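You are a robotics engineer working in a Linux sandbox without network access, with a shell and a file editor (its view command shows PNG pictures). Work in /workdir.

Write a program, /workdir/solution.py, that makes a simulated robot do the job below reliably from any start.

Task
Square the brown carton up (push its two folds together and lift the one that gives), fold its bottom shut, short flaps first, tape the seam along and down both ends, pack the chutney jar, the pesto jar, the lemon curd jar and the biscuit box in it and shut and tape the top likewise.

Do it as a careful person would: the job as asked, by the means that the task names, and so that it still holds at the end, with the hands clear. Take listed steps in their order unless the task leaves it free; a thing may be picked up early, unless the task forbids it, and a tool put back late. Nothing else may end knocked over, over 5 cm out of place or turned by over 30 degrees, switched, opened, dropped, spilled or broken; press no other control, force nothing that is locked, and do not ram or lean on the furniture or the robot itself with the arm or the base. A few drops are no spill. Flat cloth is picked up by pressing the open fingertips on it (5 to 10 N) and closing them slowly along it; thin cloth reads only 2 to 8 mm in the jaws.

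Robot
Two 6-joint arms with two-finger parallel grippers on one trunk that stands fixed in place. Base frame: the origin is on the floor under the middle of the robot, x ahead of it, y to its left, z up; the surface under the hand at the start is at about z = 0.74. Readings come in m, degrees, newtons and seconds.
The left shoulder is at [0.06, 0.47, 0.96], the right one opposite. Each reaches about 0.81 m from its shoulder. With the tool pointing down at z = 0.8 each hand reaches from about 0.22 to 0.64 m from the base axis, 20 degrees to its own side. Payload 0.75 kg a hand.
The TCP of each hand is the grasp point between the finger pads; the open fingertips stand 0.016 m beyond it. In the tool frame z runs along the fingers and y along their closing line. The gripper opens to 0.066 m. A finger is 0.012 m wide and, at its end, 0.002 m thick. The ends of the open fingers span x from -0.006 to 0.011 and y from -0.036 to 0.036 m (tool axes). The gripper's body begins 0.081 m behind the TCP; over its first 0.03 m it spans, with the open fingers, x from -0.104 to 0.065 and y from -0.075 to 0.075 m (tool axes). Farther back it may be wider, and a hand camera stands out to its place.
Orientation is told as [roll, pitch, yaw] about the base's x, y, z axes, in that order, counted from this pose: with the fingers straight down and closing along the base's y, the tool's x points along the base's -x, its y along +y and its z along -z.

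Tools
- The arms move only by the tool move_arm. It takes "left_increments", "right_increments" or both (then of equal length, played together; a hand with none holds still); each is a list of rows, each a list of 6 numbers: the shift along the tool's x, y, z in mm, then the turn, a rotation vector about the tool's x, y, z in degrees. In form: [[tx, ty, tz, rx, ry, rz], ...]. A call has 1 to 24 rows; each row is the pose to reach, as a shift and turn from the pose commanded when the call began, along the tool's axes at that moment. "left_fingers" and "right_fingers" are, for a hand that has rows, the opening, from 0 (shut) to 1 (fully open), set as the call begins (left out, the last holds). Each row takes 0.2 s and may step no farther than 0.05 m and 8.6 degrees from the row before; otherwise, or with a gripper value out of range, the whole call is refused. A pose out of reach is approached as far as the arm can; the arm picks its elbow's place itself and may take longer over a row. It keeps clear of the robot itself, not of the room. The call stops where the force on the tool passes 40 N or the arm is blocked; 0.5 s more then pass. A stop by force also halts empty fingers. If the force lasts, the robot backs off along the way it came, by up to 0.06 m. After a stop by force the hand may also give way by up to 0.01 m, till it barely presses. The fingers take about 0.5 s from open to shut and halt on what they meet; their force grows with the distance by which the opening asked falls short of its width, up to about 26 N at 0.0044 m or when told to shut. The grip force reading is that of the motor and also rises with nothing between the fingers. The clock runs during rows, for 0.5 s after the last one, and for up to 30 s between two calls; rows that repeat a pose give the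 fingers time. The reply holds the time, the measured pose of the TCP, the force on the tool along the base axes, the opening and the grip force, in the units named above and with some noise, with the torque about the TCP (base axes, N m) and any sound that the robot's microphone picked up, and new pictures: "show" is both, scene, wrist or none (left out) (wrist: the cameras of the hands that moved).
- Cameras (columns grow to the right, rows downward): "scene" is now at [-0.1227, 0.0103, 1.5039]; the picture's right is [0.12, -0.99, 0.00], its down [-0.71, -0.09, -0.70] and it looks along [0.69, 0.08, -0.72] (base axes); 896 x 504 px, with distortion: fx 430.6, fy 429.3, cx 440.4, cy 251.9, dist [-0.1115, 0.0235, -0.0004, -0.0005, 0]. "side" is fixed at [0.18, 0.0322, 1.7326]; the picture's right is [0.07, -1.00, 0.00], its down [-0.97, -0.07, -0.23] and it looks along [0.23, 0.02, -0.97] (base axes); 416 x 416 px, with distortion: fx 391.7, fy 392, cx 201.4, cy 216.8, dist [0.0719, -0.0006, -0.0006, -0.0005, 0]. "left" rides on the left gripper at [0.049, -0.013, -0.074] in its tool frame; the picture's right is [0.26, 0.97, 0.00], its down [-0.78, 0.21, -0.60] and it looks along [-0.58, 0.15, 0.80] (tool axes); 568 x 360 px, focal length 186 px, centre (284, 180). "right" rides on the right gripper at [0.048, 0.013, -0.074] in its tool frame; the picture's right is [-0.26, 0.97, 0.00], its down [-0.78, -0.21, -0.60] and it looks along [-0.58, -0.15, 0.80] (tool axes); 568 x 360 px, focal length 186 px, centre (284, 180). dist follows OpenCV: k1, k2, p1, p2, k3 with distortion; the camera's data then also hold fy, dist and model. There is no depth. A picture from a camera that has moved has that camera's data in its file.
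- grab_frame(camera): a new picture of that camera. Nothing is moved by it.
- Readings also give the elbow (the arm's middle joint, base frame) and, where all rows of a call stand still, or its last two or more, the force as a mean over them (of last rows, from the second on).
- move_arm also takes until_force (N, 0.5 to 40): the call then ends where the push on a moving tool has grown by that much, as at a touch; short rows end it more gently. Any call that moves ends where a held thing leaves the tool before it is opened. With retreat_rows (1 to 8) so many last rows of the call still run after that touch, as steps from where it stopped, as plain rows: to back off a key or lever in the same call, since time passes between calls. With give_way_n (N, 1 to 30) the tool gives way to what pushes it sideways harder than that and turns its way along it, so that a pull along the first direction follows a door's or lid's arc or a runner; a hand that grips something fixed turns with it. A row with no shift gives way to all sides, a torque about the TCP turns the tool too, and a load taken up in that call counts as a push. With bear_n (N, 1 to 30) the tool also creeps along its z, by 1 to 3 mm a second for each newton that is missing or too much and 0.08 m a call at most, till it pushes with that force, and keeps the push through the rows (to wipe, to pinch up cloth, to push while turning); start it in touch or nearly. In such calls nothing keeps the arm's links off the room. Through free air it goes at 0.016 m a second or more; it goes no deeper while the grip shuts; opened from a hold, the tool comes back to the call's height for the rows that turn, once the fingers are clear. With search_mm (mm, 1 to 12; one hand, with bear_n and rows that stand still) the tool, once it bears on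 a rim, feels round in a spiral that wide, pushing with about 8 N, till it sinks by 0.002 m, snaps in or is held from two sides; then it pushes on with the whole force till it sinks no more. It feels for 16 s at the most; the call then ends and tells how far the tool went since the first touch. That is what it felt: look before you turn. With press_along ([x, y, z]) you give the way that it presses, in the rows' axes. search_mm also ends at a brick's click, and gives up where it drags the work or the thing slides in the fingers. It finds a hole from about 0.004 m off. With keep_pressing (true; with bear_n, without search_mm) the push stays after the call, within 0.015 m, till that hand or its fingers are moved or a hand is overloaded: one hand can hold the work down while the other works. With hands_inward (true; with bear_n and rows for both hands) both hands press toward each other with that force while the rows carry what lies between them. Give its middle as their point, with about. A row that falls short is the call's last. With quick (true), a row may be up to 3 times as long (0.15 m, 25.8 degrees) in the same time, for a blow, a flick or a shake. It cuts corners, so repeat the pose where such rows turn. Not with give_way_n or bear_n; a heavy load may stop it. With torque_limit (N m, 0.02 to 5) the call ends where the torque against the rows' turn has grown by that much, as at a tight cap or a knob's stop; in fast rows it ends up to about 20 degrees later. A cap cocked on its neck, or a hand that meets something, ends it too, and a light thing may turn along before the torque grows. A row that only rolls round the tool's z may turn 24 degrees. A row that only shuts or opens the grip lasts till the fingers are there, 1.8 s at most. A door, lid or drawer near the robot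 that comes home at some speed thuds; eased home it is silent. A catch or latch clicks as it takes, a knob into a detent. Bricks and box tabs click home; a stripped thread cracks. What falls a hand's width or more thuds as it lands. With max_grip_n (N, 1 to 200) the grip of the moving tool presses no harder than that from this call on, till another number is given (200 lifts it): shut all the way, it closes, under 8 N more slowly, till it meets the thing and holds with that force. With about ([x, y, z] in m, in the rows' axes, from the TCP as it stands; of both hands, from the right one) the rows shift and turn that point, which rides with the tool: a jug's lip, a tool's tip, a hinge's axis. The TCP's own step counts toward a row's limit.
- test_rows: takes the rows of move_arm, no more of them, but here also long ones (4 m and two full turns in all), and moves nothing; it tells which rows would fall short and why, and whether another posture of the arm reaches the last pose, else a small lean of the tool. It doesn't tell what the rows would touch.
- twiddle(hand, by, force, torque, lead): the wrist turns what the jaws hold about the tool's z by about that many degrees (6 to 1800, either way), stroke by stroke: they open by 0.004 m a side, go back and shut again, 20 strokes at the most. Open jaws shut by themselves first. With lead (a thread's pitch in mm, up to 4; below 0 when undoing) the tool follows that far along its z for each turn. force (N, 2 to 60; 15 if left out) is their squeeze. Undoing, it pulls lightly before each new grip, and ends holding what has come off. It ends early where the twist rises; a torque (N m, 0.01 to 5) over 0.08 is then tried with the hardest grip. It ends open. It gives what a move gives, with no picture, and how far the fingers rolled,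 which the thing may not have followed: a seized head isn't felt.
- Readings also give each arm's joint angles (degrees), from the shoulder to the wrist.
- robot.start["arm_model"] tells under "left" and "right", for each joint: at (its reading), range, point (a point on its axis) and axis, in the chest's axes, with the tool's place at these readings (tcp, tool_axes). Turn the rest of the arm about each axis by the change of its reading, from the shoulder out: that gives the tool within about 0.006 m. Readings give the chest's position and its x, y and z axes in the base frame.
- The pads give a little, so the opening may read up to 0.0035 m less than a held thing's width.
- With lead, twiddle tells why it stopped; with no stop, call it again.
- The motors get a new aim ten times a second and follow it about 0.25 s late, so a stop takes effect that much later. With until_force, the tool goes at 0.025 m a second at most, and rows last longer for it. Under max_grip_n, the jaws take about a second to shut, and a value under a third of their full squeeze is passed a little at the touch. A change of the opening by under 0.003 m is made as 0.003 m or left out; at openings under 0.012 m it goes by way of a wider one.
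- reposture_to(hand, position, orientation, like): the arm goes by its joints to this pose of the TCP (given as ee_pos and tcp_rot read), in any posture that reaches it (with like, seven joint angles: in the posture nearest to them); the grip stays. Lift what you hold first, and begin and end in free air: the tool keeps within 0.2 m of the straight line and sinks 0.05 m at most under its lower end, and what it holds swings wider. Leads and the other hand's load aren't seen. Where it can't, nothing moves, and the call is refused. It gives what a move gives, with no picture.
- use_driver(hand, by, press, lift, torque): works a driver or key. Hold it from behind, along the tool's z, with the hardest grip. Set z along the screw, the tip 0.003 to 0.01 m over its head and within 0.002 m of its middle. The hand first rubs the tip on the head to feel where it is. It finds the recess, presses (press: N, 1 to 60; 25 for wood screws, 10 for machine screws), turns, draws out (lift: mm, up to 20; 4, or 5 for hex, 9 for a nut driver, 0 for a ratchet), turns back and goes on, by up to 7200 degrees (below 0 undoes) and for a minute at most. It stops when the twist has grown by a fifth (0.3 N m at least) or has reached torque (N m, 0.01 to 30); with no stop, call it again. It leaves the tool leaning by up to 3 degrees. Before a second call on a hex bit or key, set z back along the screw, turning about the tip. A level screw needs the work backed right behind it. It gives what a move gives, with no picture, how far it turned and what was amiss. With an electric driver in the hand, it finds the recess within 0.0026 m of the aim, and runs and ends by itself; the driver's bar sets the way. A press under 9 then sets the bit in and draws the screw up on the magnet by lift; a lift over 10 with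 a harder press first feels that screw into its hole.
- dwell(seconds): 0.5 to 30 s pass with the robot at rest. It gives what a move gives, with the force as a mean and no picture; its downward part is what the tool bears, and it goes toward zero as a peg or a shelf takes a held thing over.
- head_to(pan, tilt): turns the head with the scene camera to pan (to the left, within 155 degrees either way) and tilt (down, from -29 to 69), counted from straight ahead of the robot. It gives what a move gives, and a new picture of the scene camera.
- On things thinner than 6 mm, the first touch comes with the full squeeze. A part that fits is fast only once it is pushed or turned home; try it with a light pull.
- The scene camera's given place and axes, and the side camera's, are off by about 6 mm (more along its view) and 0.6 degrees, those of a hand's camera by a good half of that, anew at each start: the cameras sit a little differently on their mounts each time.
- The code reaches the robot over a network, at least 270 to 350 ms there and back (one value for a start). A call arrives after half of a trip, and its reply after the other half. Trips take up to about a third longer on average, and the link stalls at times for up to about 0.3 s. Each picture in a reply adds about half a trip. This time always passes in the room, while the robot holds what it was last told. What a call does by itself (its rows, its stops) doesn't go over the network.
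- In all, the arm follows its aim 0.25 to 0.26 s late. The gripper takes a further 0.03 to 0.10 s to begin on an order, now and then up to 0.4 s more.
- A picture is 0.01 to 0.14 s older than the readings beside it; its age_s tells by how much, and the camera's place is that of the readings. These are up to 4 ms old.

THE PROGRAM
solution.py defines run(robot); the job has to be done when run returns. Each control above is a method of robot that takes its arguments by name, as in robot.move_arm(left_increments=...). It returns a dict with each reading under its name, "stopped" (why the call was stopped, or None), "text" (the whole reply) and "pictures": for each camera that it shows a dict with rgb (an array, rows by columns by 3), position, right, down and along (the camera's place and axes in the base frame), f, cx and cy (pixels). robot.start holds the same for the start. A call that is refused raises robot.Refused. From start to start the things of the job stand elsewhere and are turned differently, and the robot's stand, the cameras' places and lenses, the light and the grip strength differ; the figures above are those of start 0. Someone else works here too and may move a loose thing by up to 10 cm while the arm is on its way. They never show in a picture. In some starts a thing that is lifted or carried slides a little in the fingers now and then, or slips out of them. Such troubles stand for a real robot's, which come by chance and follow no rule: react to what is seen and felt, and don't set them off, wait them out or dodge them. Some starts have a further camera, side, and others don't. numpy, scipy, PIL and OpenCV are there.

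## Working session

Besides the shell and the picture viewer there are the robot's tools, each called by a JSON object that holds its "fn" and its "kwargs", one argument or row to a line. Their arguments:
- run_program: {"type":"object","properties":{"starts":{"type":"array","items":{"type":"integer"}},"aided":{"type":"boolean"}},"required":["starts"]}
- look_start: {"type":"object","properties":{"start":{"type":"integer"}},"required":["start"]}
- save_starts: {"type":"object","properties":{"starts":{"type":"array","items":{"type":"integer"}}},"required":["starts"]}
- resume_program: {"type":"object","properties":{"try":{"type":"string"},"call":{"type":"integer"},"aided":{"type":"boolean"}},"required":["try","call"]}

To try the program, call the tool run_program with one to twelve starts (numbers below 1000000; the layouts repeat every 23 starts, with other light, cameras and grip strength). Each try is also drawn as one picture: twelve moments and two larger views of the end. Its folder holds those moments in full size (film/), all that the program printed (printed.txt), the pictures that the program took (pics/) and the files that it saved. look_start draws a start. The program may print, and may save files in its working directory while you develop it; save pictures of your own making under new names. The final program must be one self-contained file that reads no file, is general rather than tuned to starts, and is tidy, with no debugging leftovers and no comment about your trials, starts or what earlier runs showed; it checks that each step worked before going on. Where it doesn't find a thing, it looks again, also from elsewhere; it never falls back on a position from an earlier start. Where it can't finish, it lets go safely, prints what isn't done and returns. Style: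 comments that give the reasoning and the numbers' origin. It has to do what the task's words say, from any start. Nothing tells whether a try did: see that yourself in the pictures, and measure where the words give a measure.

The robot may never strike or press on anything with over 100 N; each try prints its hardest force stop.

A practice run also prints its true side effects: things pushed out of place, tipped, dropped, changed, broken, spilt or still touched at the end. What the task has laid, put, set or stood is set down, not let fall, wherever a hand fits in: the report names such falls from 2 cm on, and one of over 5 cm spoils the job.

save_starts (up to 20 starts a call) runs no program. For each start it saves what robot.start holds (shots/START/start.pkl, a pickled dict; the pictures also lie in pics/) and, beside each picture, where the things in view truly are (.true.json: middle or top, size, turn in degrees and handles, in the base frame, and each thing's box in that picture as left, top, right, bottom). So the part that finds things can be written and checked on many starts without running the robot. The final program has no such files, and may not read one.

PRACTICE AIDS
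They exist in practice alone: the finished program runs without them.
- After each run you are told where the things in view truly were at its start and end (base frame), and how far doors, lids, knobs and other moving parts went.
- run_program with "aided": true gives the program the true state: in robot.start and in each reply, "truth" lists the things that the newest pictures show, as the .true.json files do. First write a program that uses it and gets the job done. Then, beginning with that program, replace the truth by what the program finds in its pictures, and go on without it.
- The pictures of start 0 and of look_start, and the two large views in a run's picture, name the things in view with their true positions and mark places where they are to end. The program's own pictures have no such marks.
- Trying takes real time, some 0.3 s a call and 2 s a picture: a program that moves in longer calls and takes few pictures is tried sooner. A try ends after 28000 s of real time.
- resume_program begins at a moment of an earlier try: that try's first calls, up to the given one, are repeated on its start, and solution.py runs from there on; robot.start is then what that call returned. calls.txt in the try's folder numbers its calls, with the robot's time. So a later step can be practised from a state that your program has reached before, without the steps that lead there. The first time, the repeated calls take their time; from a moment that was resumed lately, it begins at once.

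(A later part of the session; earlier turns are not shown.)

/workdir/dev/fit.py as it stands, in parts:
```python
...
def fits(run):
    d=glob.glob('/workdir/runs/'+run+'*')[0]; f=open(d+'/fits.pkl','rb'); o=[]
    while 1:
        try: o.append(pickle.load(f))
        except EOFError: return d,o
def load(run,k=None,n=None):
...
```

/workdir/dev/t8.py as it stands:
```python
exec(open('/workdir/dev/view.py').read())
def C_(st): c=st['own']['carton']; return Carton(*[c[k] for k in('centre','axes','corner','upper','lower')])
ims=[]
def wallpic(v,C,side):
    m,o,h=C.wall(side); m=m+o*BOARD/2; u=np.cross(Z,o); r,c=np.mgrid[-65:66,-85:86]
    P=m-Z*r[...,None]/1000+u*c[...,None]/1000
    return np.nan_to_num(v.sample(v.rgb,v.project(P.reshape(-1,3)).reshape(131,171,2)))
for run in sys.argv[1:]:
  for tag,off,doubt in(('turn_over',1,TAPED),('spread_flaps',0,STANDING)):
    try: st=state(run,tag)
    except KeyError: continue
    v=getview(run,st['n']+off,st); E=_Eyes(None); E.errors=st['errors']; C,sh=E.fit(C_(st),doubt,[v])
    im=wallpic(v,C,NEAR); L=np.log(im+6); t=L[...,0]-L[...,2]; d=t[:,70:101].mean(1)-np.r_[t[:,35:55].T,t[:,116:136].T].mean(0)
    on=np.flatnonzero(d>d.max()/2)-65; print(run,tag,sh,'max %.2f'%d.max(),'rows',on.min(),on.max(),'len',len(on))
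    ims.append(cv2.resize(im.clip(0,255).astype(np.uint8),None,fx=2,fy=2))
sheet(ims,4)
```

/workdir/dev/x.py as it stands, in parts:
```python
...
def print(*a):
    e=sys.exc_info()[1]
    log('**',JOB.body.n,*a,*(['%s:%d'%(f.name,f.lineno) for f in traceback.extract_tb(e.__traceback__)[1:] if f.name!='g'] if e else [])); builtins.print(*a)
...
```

```bash
cd /workdir && ./TR 103_start3 708 724; ./L 103_start3 '^#68[0-9]|\[7[12][0-9]\]'; ./TR 103_start27 1308 1320;  ./L 103_start27 '^#128[0-9]|\[13[12][0-9]\]'; python3 dev/t8.py 103_start3 103_start27 2>&1 | tail -12
```

```text
708 lay_tape:1747 r(236 -17 829) lag(5 1 6) F(-9 13 -8) g22.0
709 lay_tape:1747 r(237 -17 826) lag(4 1 3) F(-6 2 -1) g22.0
710 lay_tape:1747 r(237 -18 821) lag(4 2 4) F(-4 -2 -0) g22.0
711 lay_tape:1747 r(238 -17 821) lag(4 1 1) F(-4 -3 2) g22.0
712 lay_tape:1747 r(238 -15 820) lag(5 0 -2) F(-4 -6 4) g22.2
713 lay_tape:1747 r(239 -12 819) lag(5 -2 -4) F(-4 -4 6) g22.0
714 lay_tape:1747 r(238 -10 817) lag(6 -3 -8) F(-4 -3 7) g22.0
715 lay_tape:1750 r(245 -22 790) lag(15 -9 25) F(-5 11 -6) g22.6
716 lay_tape:1750 r(243 -19 796) lag(-5 1 4) F(-5 11 -5) g22.6
717 lay_tape:1751 r(206 -6 894) lag(2 0 6) F(0 2 -8) g22.4
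718 lay_tape:1752 r(150 -144 945) lag(2 -1 4) F(-1 7 -1) g22.4
719 lay_tape:1753 l(431 58 938) lag(1 -1 2) F(5 -4 -3)
720 lay_tape:1754 l(298 270 1066) lag(1 0 -0) F(4 -3 2)
721 return_gun:1664 r(579 -205 887) lag(57 -294 -52) F(-9 -4 -8) g21.6
722 return_gun:1664 r(715 -646 855) lag(2 5 3) F(-12 3 -7) g21.6
723 return_gun:1666 r(521 -617 752) lag(1 1 0) F(1 -1 2) g21.8
724 return_gun:1667 r(520 -616 751) lag(2 1 1) F(-1 -1 2)
---- 103_start3
#680 gun i 45 44 44 tool(4 -1 -4) seat 50.2 -10.7 gap 21.6
#682 lay_tape:1712 sh(93) T (337 -56 792) yaw 158 tilt 0 c93 u(90 90 90 90) | d(8 -0 -4) r(-0 0 0) c-0 u(0 -14 0 -0)
#687 seat 50.1 dz -4 02 102 102 tool(-2 4 -9) seat 50.6 -10.5
  [715] heard: rip, snap, rip, snap
---- 103_start31
12:05

1308 lay_tape:1747 r(238 -19 827) lag(5 3 3) F(-6 3 -1) g21.8
1309 lay_tape:1747 r(238 -19 820) lag(5 3 5) F(-6 -1 -1) g21.8
1310 lay_tape:1750 r(242 -23 808) lag(18 -8 27) F(-6 12 -7) g22.1
1311 lay_tape:1750 r(239 -21 813) lag(-1 3 8) F(-5 12 -6) g22.1
1312 lay_tape:1751 r(209 -8 895) lag(-0 2 5) F(-2 2 -8) g22.1
1313 lay_tape:1752 r(156 -146 947) lag(-1 0 3) F(-2 7 -1) g22.1
1314 lay_tape:1753 l(432 57 945) lag(2 -1 -4) F(1 -1 -5)
1315 lay_tape:1754 l(297 269 1074) lag(2 1 -9) F(6 -4 2)
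1316 return_gun:1664 r(396 -133 881) lag(79 -271 -57) F(-4 -4 -6) g21.9
1317 return_gun:1664 r(619 -433 872) lag(0 -65 -9) F(-7 -1 -5) g21.8
1318 return_gun:1664 r(619 -564 861) lag(-2 2 2) F(-6 0 -4) g21.8
1319 return_gun:1666 r(421 -528 752) lag(-2 0 -0) F(2 -1 2) g21.8
1320 return_gun:1667 r(419 -527 750) lag(1 0 2) F(1 -0 2)
---- 103_start27
#1281 lay_tape:1712 sh(96) T (344 -58 792) yaw 158 tilt 0 c92 u(90 90 90 90) | d(4 1 -3) r(0 0 1) c-0 u(0 -15 -0 -0)
#1286 seat 48.7 dz 1 02 101 101 tool(-1 2 -1) seat 50.1 -10.7
  [1310] heard: rip, snap
12:05
103_start3 turn_over [0.901] max 0.83 rows -65 13 len 70
103_start3 spread_flaps [0.951] max 0.54 rows -4 52 len 57
103_start27 turn_over [0.951] max 0.97 rows -50 9 len 60
103_start27 spread_flaps [1.] max 0.51 rows -6 51 len 58
```

```bash
cd /workdir && ./TR 103_start31 338 347; ./L 103_start31 '^#3[0-5][0-9]|\[34[0-9]\]' | cut -c1-170; SC=2.2 COLS=3 CROP=300,190,560,420 python3 dev/pic.py 103_start3:730,322 103_start27:1326,1035 103_start31:350 103_start10:387
```

```text
338 lay_tape:1747 r(254 -39 876) lag(1 1 4) F(-5 3 -1) g22.1
339 lay_tape:1750 r(262 -44 866) lag(12 -9 25) F(-4 11 -4) g23.0
340 lay_tape:1750 r(260 -42 873) lag(-6 2 3) F(-3 11 -2) g23.0
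341 lay_tape:1751 r(222 -24 969) lag(2 -0 6) F(0 2 -8) g23.0
342 lay_tape:1752 r(156 -160 1021) lag(3 0 3) F(-2 7 -0) g23.0
343 lay_tape:1753 l(454 25 1016) lag(-3 -1 -0) F(0 -1 -5)
344 lay_tape:1754 l(299 268 1066) lag(-1 2 -1) F(6 -4 3)
345 return_gun:1664 r(499 -208 895) lag(33 -196 -56) F(-0 0 -1) g21.8
346 return_gun:1664 r(592 -320 889) lag(6 -111 -31) F(1 0 0)
347 let_go:2080 l(298 269 1065) lag(0 1 0) F(3 -3 3) r(476 -427 1002) lag(0 0 -1) F(-1 -0 -5)
---- 103_start31
#304 gun hi 52 53 52 tool(5 -0 6) seat 48.2 -11.2 gap 21.8
#306 lay_tape:1712 sh(96) T (351 -85 866) yaw 155 tilt 0 c87 u(90 90 90 90) l(0 -1 -1 4) | d(7 0 -3) r(0 0 -0) c-0 u(0 -9 -0 1)
#311 seat 47.9 dz 4 hi 98 97 97 tool(3 4 -0) seat 48.0 -10.3
  [341] heard: snap
  [346] heard: thud
#352 fold_flaps:1591 sh(99) T (360 -96 866) yaw 158 tilt 0 c87 u(90 90 90 90) | d(7 -0 -3) r(0 0 -0) c1 u(0 -8 -0 -2)
#353 fold_left_flap:1524 sh(98) T (360 -96 866) yaw 158 tilt 0 c87 u(90 90 90 90) | d(7 -0 -3) r(0 0 -0) c1 u(0 -11 -0 -4)
12:05
(1716, 1012)
```

View /workdir/v/m.png

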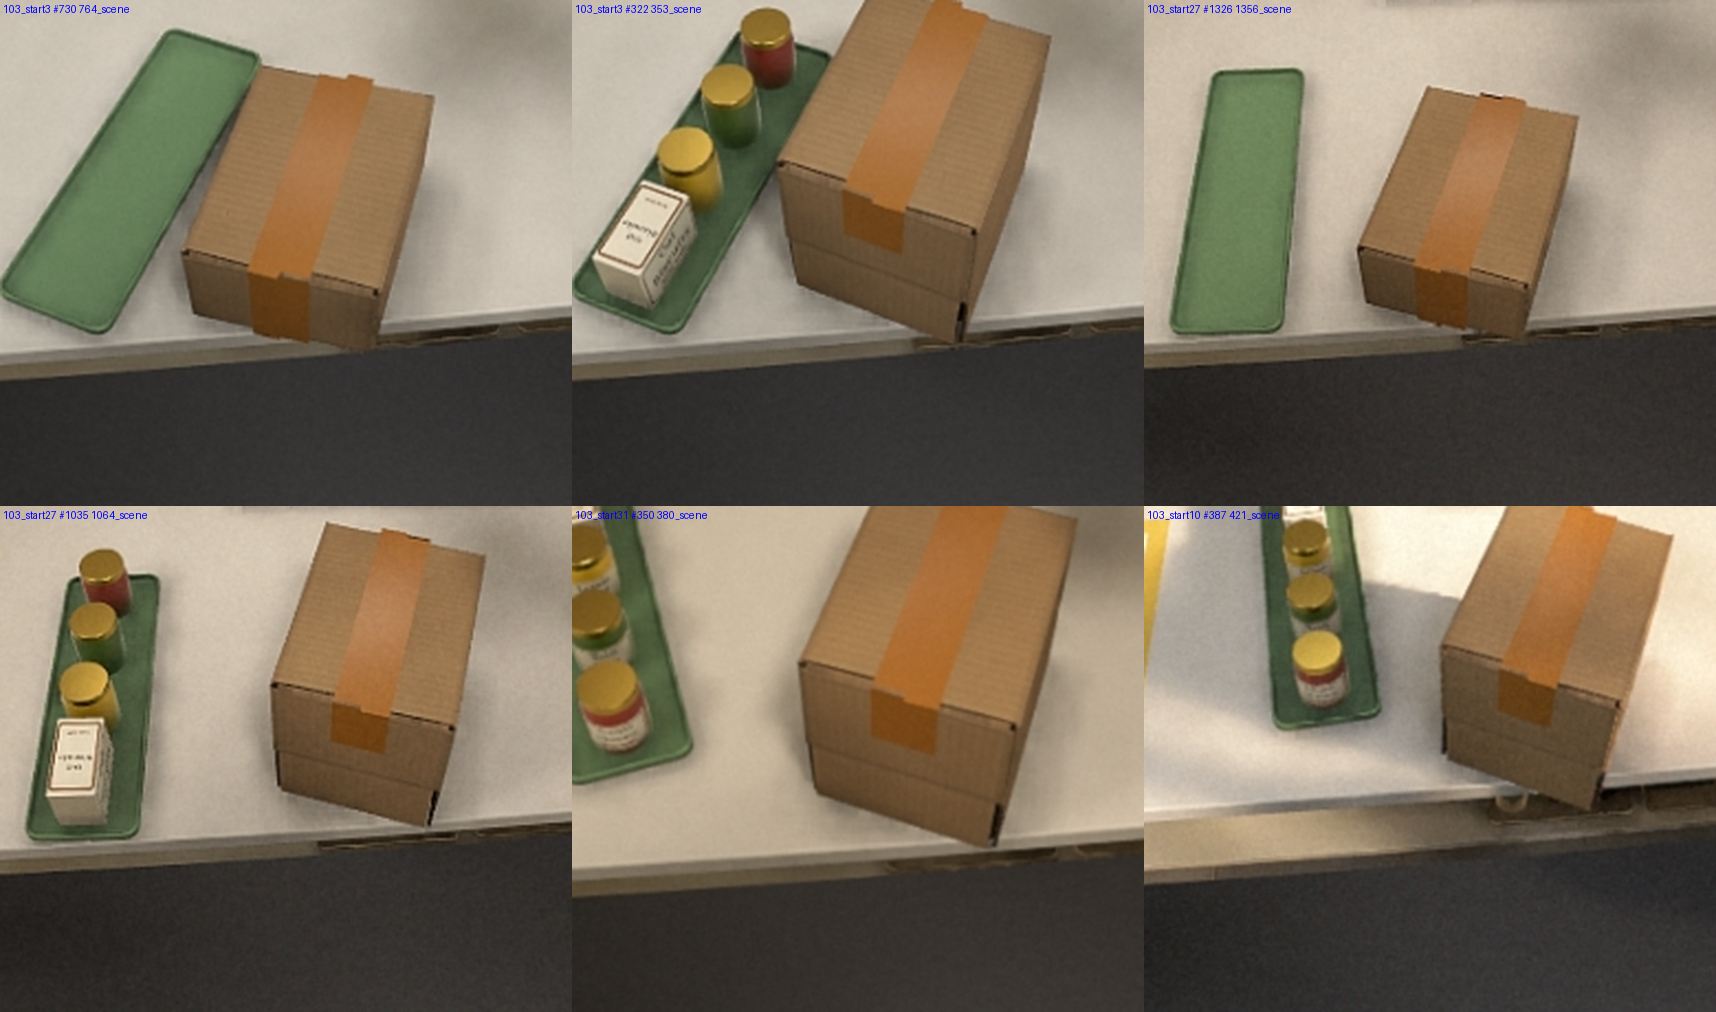

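```bash
cd /workdir && ./L 103_start31 'take_gun|^#39|^#40' | head; grep -n "grab_frame" runs/103_start31/calls.txt | awk -F'[: ]' '$2>=340 && $2<412{printf "%s ",$2}'; echo; SC=1.3 COLS=3 CROP=380,120,850,440 python3 dev/pic.py 103_start31:306,350,397,399,405,543; python3 - <<'EOF'
import pickle
f=open('/workdir/runs/103_start31/fits.pkl','rb'); last=None
while 1:
    try: n,b,T=pickle.load(f)
    except EOFError: break
    t=T.get('red tape gun')
    if t and n>280:
        s=str({k:v for k,v in t.items() if k in('centre','yaw','tilt','handles','foot_top_z')})
        if s[:40]!=last: print(n,t['at'],s)
        last=s[:40]
EOF
```

```text
---- 103_start31
== take_gun call 293 t 497
#395 hold_seam:1585 sh(93) T (360 -99 866) yaw 158 tilt 0 c87 u(90 90 90 90) | d(6 -0 -3) r(1 0 -0) c0 u(0 -13 -0 -7)
== take_gun' call 395 t 701
** 411 While shutting and taping the bottom: the right hand does not get hold of the tape gun. seal:1786 take_gun:2254 take_gun:1659
== take_gun'' call 461 t 824
** 477 While shutting and taping the bottom: the right hand does not get hold of the tape gun. seal:1786 take_gun:2254 take_gun:1659
== take_gun''' call 527 t 945
** 543 While shutting and taping the bottom: the right hand does not get hold of the tape gun. seal:1786 take_gun:2254 take_gun:1659
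12:06
351 352 353 365 372 385 395 397 399 401 403 405 407 409 411 
(1833, 832)
283 176 {'centre': [0.484, -0.516, 0.769], 'yaw': 23.0, 'tilt': 0, 'foot_top_z': [0.74, 0.798], 'handles': [[0.405, -0.569, 0.769]]}
306 306 {'centre': [0.521, -0.498, 0.955], 'yaw': 24.0, 'tilt': 41, 'foot_top_z': [0.831, 1.079], 'handles': [[0.463, -0.543, 1.016]]}
351 351 {'centre': [0.306, -0.475, 0.789], 'yaw': 69.0, 'tilt': 90, 'foot_top_z': [0.676, 0.903], 'handles': [[0.272, -0.563, 0.772]]}
```

View /workdir/v/m.png

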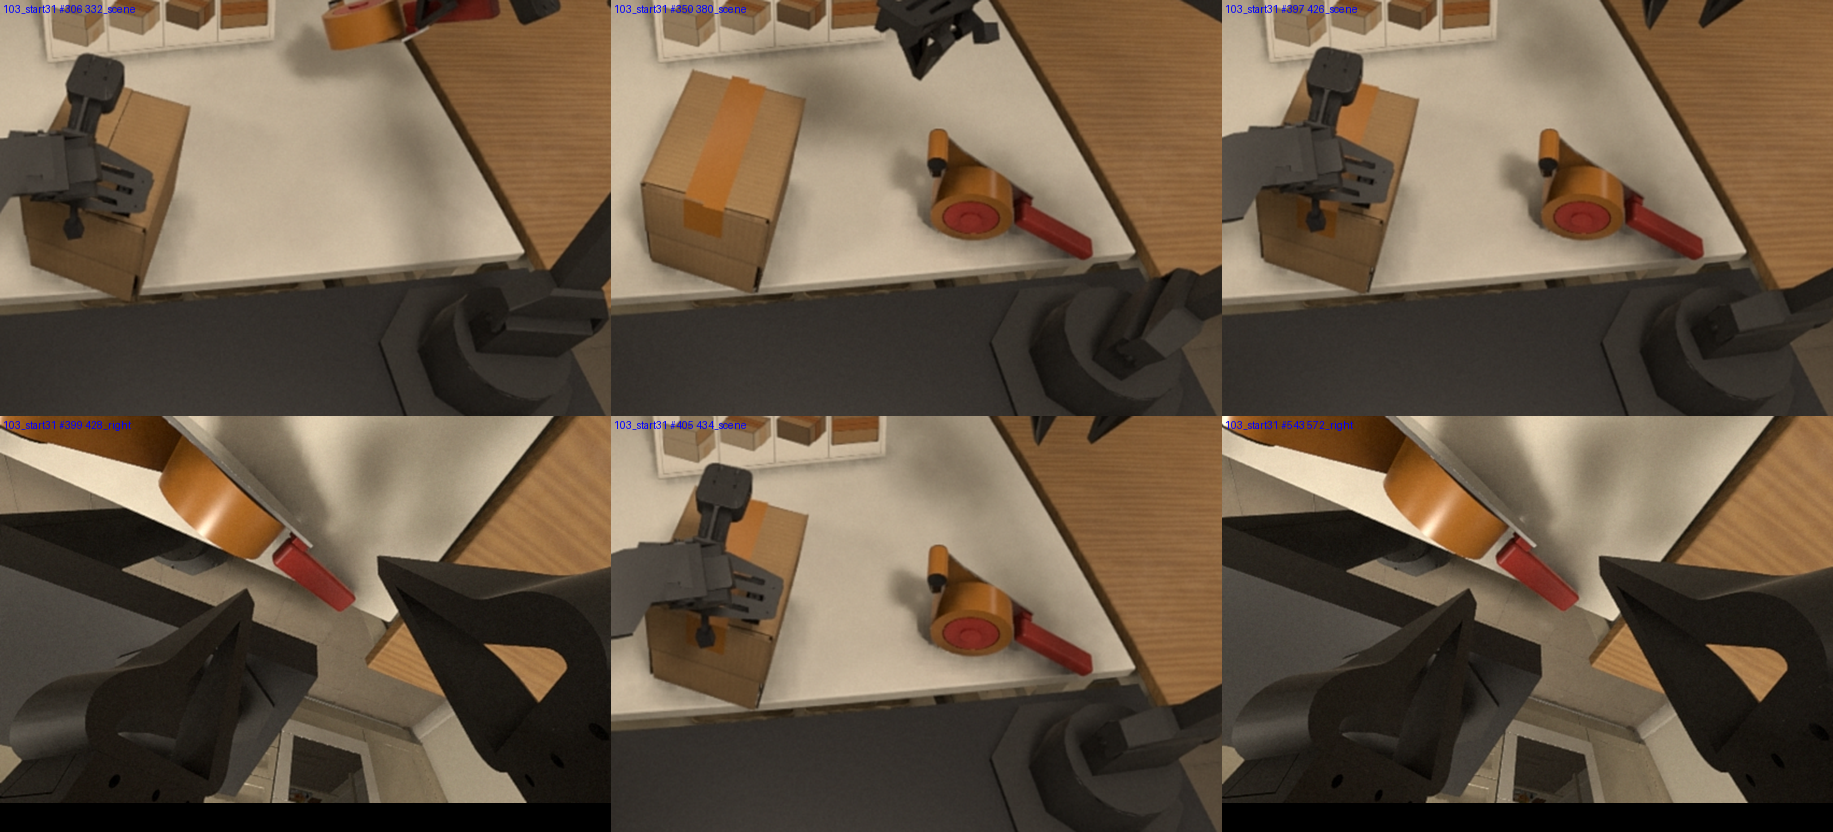

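```bash
cd /workdir; wc -l src/*.py; cat src/a_core.py
```

```text
   353 src/a_core.py
   316 src/b_vision.py
   128 src/b_vision2.py
   197 src/c_room.py
   364 src/d_square.py
   239 src/e_flaps.py
   189 src/f_tape.py
    89 src/g_turn.py
   183 src/h_pack.py
    78 src/z_run.py
  2136 total
import contextlib
import functools
import itertools
import re
import warnings

import cv2
import numpy as np
from scipy import ndimage, optimize
from scipy.spatial.transform import Rotation

warnings.filterwarnings("ignore", message="Gimbal lock")


class Failed(Exception):
    """A step did not work."""


class Stopped(Failed):
    """The robot ended a move early: by force, blocked, or because a held thing left the hand."""


# ----------------------------------------------------------------------------
# Geometry.  A pose is a pair (position, rotation matrix) in the base frame.
# ----------------------------------------------------------------------------
X, Y, Z = np.eye(3)
FINGERS_DOWN = np.diag([-1.0, 1.0, -1.0])


def vec(*parts):
    return np.array(parts, float)


def unit(v):
    return np.asarray(v, float) / np.linalg.norm(v)


def flat(v):
    return np.asarray(v, float) * (1, 1, 0)


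def heading(degrees):
    return vec(np.cos(np.radians(degrees)), np.sin(np.radians(degrees)), 0)


def bearing(v):
    return float(np.degrees(np.arctan2(v[1], v[0])))


def wrap(degrees, period=360):
    return (degrees + period / 2) % period - period / 2


def spin(degrees):
    return cv2.Rodrigues(np.radians(vec(*degrees)))[0]


def turn(axis, degrees):
    return spin(unit(axis) * degrees)


def rotvec(matrix):
    return np.degrees(Rotation.from_matrix(matrix).as_rotvec())


def tool_axes(along, back):
    """Tool frame whose fingers point `along` and whose x (the camera's side) is nearest to `back`."""
    z = unit(along)
    x = unit(back - (back @ z) * z)
    return np.column_stack([x, np.cross(z, x), z])


def leaning(toward, tilt):
    """Fingers `tilt` degrees up from straight down toward a level direction, camera below."""
    s, c = np.sin(np.radians(tilt)), np.cos(np.radians(tilt))
    return tool_axes(toward * s - Z * c, -toward * c - Z * s)


TIP = 0.016  # the fingertips stand this far beyond the TCP


def tips_at(point, axes):
    return point - axes[:, 2] * TIP, axes


# ----------------------------------------------------------------------------
# The arms.  Link lengths and joint ranges are those of robot.start["arm_model"].
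# ----------------------------------------------------------------------------
UPPER_ARM = vec(0.05955, 0, 0.3)
FOREARM, HAND = 0.3, 0.1998
REACH = 0.596  # from shoulder to wrist, 1 cm short of the straight arm
RANGES = np.array([[-175, 175], [-104, 70], [2, 178], [-175, 175], [-105, 126], [-175, 175]], float)
STIFFNESS = vec(84, 265, 240, 64, 120, 20)  # N m / rad, from the force readings while pressing


class Arm:
    """Kinematics of one arm, and the command that brings its soft joints to a wanted pose."""

    def __init__(self, name):
        self.name = name
        self.sign = 1 if name == "right" else -1
        self.shoulder = vec(0.06, -0.47 * self.sign, 0.96)
        self.nose = Z * TIP  # the point that pushes, in the tool's frame
        self.load = 0.0, self.nose  # weight (N) and middle of what the hand holds
        self.offsets = np.zeros(6)  # true joint angles minus read ones, see calibrate()

    def read(self, reply):
        name = self.name
        axes = Rotation.from_euler("xyz", reply[name + "_tcp_rot"], degrees=True).as_matrix()
        self.told = vec(*reply[name + "_ee_pos"]), axes @ FINGERS_DOWN
        self.told_joints = np.delete(vec(*reply[name + "_joint angles"]), 2)
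        self.pose = self.corrected(self.told, self.told_joints, self.offsets)
        self.joints = self.told_joints + self.offsets
        self.force = vec(*reply[name + "_wrist_force"])
        self.gap = reply[name + "_finger_gap"]

    def corrected(self, pose, q, offsets):
        """Where a thing on the hand truly is that is told to be at `pose` with the joints reading q."""
        told, true = self.chain(q)[2], self.chain(q + offsets)[2]
        change = true[1] @ told[1].T
        return true[0] + change @ (pose[0] - told[0]), change @ pose[1]

    def take_stock(self):
        """Begin anew from where the arm is; `lost` stays set till its command is known for sure."""
        self.goal, self.sent, self.lost = self.pose, self.told, True
        self.goal_joints = self.joints
        self.lean = np.zeros(6)
        self.trim = np.zeros(6)
        self.push = np.zeros(3)

    def chain(self, q):
        """Elbow, wrist and tool pose at these joint angles."""
        axes = turn(Z, self.sign * q[0]) @ turn(Y, q[1])
        elbow = self.shoulder + axes @ UPPER_ARM
        axes = axes @ turn(Y, q[2] - 90)
        wrist = elbow + axes[:, 0] * FOREARM
        axes = axes @ turn(X, self.sign * q[3]) @ turn(Y, q[4]) @ turn(X, self.sign * q[5])
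        return elbow, wrist, (wrist + axes[:, 0] * HAND, axes[:, ::-1] * (-1, 1, 1))

    def postures(self, pose):
        """The two elbow-up solutions (wrist plain, wrist flipped), or none when out of reach."""
        position, axes = pose
        wrist = position - axes[:, 2] * HAND - self.shoulder
        upper, span, out = np.linalg.norm(UPPER_ARM), np.linalg.norm(wrist), np.hypot(*wrist[:2])
        cosine = (upper ** 2 + span ** 2 - FOREARM ** 2) / (2 * upper * span)
        if abs(cosine) > 1:
            return []
        rise = np.arctan2(wrist[2], out) + np.arccos(cosine)
        slope = np.degrees(np.arctan2(wrist[2] - upper * np.sin(rise), out - upper * np.cos(rise)))
        shoulder = 90 - np.degrees(rise + np.arctan2(UPPER_ARM[0], UPPER_ARM[2]))
        forearm = turn(Z, bearing(wrist)) @ turn(Y, -slope)
        a, b, c = Rotation.from_matrix(forearm.T @ (axes * (-1, 1, 1))[:, ::-1]).as_euler("XYX", degrees=True)
        arm = self.sign * bearing(wrist), shoulder, 90 - slope - shoulder
        return [vec(*arm, self.sign * a, b, self.sign * c),
                vec(*arm, wrap(self.sign * a + 180), -b, wrap(self.sign * c + 180))]

    def posture(self, pose):
        """The posture with the plain wrist, which all steps use."""
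        found = self.postures(self.within_reach(pose))
        if not found or room(found[0] - self.offsets) < 0:
            raise Failed(f"the {self.name} arm cannot reach {np.round(pose[0], 3)}")
        return found[0]

    def within_reach(self, pose):
        """The pose, leaning about its fingertips toward the shoulder as far as the arm's length asks."""
        tips = pose[0] + pose[1][:, 2] * TIP
        for lean in range(50):
            axes = turn(np.cross(tips - self.shoulder, Z), lean) @ pose[1]
            if np.linalg.norm(tips - axes[:, 2] * (HAND + TIP) - self.shoulder) <= REACH:
                break
        return tips_at(tips, axes)

    def nearest(self, pose, q):
        """The posture that a continuous motion from q takes; rolls may run past their ranges."""
        found = [q + wrap(p - q) for p in self.postures(pose)]
        return min(found, key=lambda p: np.abs(p - q).sum()) if found else None

    def aim(self, pose, fade=True):
        """Make `pose` the goal and return the command for it: goal plus sag plus friction lag."""
        q = self.nearest(pose, self.goal_joints)
        if q is None or room(q - self.offsets) < 0:
            raise Failed(f"the {self.name} arm cannot reach {np.round(pose[0], 3)}")
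        self.lean = np.clip(self.lean + (q - self.goal_joints) / 0.2, -1, 1)
        if fade:  # a correction only holds near the place where it was measured
            self.trim = self.trim * np.exp(-np.linalg.norm(pose[0] - self.goal[0]) / 0.15)
        self.goal, self.goal_joints = pose, q
        # Fitted to the joint readings in free air: gravity pulls shoulder and elbow down, and a moving
        # joint trails by its friction, which in the shoulder grows with the hand's lever (degrees).
        lever = np.linalg.norm(flat(pose[0] - pose[1][:, 2] * HAND * 0.6 - self.shoulder))
        sag = vec(0, 2.75 * lever - 0.25, 0.5, 0, 0, 0)
        friction = vec(0.15, 1.8 * lever - 0.05, 0.53, 0.2, 0.22, 0.22)
        give = self.give(q, self.push, self.nose) + self.give(q, Z * self.load[0], self.load[1])
        command = q - self.offsets - sag + self.lean * friction + self.trim + give
        return self.chain(np.clip(command, *RANGES.T))[2]

    def give(self, q, force, point):
        """By how many degrees the joints must be sent past q for this point of the tool to exert this force."""
        if not force.any():
            return 0
        points = [pose[0] + pose[1] @ point for *_, pose in map(self.chain, [q, *(q + np.eye(6) * 0.1)])]
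        return np.degrees((points[1:] - points[0]) @ force / np.radians(0.1) / STIFFNESS)

    @property
    def lag(self):
        """How far the tool has stayed behind its goal: about 2 mm in free air, more against a thing."""
        return self.goal[0] - self.pose[0]

    @property
    def tips(self):
        return self.pose[0] + self.pose[1][:, 2] * TIP

    def shifted(self, by):
        return self.goal[0] + by, self.goal[1]


def room(q):
    """Degrees left to the nearest joint limit."""
    return float(np.minimum(q - RANGES[:, 0], RANGES[:, 1] - q).min())


def between(start, end, count):
    swing = Rotation.from_matrix(start[1].T @ end[1]).as_rotvec()
    return [(start[0] + (end[0] - start[0]) * t, start[1] @ Rotation.from_rotvec(swing * t).as_matrix())
            for t in np.arange(1, count + 1) / count]


def increment(base, pose):
    return [*map(float, base[1].T @ (pose[0] - base[0]) * 1000), *map(float, rotvec(base[1].T @ pose[1]))]


class Body:
    """Both arms, moved by poses in the base frame."""

    def __init__(self, robot):
        self.robot = robot
        self.left, self.right = self.arms = Arm("left"), Arm("right")
        self.heard = []
        for arm in self.arms:
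            arm.read(robot.start)
            arm.take_stock()

    def call(self, name, **arguments):
        reply = getattr(self.robot, name)(**arguments)
        if "left_ee_pos" in reply:
            for arm in self.arms:
                arm.read(reply)
        for line in reply["text"].splitlines():
            if line.startswith("heard"):
                self.heard += re.findall("rip|snap|thud", line)
        return reply

    def reposture(self, arm, q):
        """Go to these joint angles by the robot's own planner, which also makes the command known."""
        arm.goal_joints, arm.lean, arm.trim, arm.lost = q, np.zeros(6), np.zeros(6), False
        position, axes = arm.sent = arm.aim(arm.chain(q)[2])
        self.call("reposture_to", hand=arm.name, position=position.tolist(), like=np.insert(q, 2, 0).tolist(),
                  orientation=Rotation.from_matrix(axes @ FINGERS_DOWN).as_euler("xyz", degrees=True).tolist())

    def move(self, paths, step=0.03, swing=6.0, fingers=None, push=None, rest=0, **options):
        """Play {arm: pose or list of poses} together.

        step (m) and swing (degrees) limit a row of 0.2 s; rest adds rows that stand still;
        push is {arm: force} that the fingertips are to exert from the first of the poses on.
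        """
        fingers, push = fingers or {}, push or {}
        paths = {arm: [arm.within_reach(pose) for pose in ([path] if isinstance(path, tuple) else path)]
                 for arm, path in paths.items()}
        for arm in (*fingers, *push):
            paths.setdefault(arm, [arm.goal])
        rows = {arm: [] for arm in paths}
        for i in range(max(map(len, paths.values()))):
            ends = {arm: path[min(i, len(path) - 1)] for arm, path in paths.items()}
            gains = {arm: push.get(arm, arm.push) - arm.push for arm in paths}
            count = int(np.ceil(max(max(np.linalg.norm(end[0] - arm.goal[0]) / step, np.linalg.norm(gains[arm]) / 4,
                                        np.linalg.norm(rotvec(arm.goal[1].T @ end[1])) / swing, 1)
                                    for arm, end in ends.items()) - 1e-6))
            for arm, end in ends.items():
                for pose in between(arm.goal, end, count):
                    arm.push = arm.push + gains[arm] / count
                    rows[arm].append(arm.aim(pose))
        self.send({arm: poses + poses[-1:] * rest for arm, poses in rows.items()}, fingers, **options)

    def send(self, commands, fingers=None, **options):
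        """Send {arm: commanded poses}, with rows added where a step is over the robot's limit."""
        rows = {arm: [arm.sent] for arm in commands}
        for poses in zip(*commands.values()):
            steps = [increment(rows[arm][-1], pose) for arm, pose in zip(rows, poses)]
            count = 1 + int(max(max(np.linalg.norm(step[:3]) / 49, np.linalg.norm(step[3:]) / 8.4) for step in steps))
            for arm, pose in zip(rows, poses):
                rows[arm] += between(rows[arm][-1], pose, count)
        for first in range(1, len(next(iter(rows.values()))), 24):
            arguments = dict(options)
            for arm, poses in rows.items():
                batch = poses[first:first + 24]
                arguments[arm.name + "_increments"] = [increment(arm.sent, pose) for pose in batch]
                arm.sent = batch[-1]
                if fingers and arm in fingers and first == 1:
                    arguments[arm.name + "_fingers"] = float(fingers[arm])
            reply = self.call("move_arm", **arguments)
            stopped = reply["stopped"] or ("out of reach" if "out of reach" in reply["text"] else None)
            if stopped:
                row = re.search(r"row (\d+) \((\w+) hand", stopped)
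                for arm, poses in rows.items():
                    arm.take_stock()
                    if row and row[2] != arm.name:  # only the stopped hand's command becomes its measured pose
                        arm.sent = poses[min(first + int(row[1]), len(poses)) - 1]
                raise Stopped(stopped)

    def settle(self, *arms):
        """In free air: take out what the readings show to be left of the error."""
        rows = {}
        for arm in arms:
            error = arm.goal_joints - arm.nearest(arm.pose, arm.goal_joints)
            error[3:] *= abs(arm.goal_joints[4]) > 12  # a straight wrist's rolls are ill-defined
            lean = np.clip(arm.lean + error / 0.2, -1, 1)
            arm.lean, arm.trim = lean, np.clip(arm.trim + 0.8 * error, -2.5, 2.5)
            rows[arm] = [arm.aim(arm.goal)]
        self.send(rows)

    def place(self, paths, **options):
        """Move through free air and settle."""
        self.move(paths, **options)
        self.settle(*paths)

    def grip(self, fingers, **options):
        self.move({}, fingers=fingers, rest=3, **options)

    def travel(self, targets, **options):
        """Go by the joints to {arm: joint angles or pose}; the caller sees to it that the way is free."""
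        targets = {arm: arm.posture(aim) if isinstance(aim, tuple) else aim for arm, aim in targets.items()}
        count = max(np.max(np.abs(q - arm.goal_joints) / (3.5, 3, 4, 5, 4, 6)) for arm, q in targets.items())
        shares = np.linspace(0, 1, int(count) + 2)[1:]
        self.move({arm: [arm.chain(arm.goal_joints + (q - arm.goal_joints) * t)[2] for t in shares]
                   for arm, q in targets.items()}, step=0.045, swing=7.5, **options)
        for arm in targets:
            if arm.lost:
                self.reposture(arm, arm.goal_joints)

    def feel(self, ways, reach, lag=0.004, step=0.004):
        """Advance {arm: direction} in steps till each arm trails by `lag`, so touches something.

        The pose readings are steady, while the force readings carry up to 15 N of friction; only the upward
        one, with about 5 N, is of use too.  Returns the arms that touched within `reach`.
        """
        ways, touched = dict(ways), []
        for _ in range(int(np.ceil(reach / step))):
            self.move({arm: arm.shifted(way * step) for arm, way in ways.items()})
            for arm in [arm for arm, way in ways.items() if arm.lag @ way > lag or -arm.force[2] * way[2] > 12]:
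                touched.append(arm)
                del ways[arm]
            if not ways:
                break
        return touched
```

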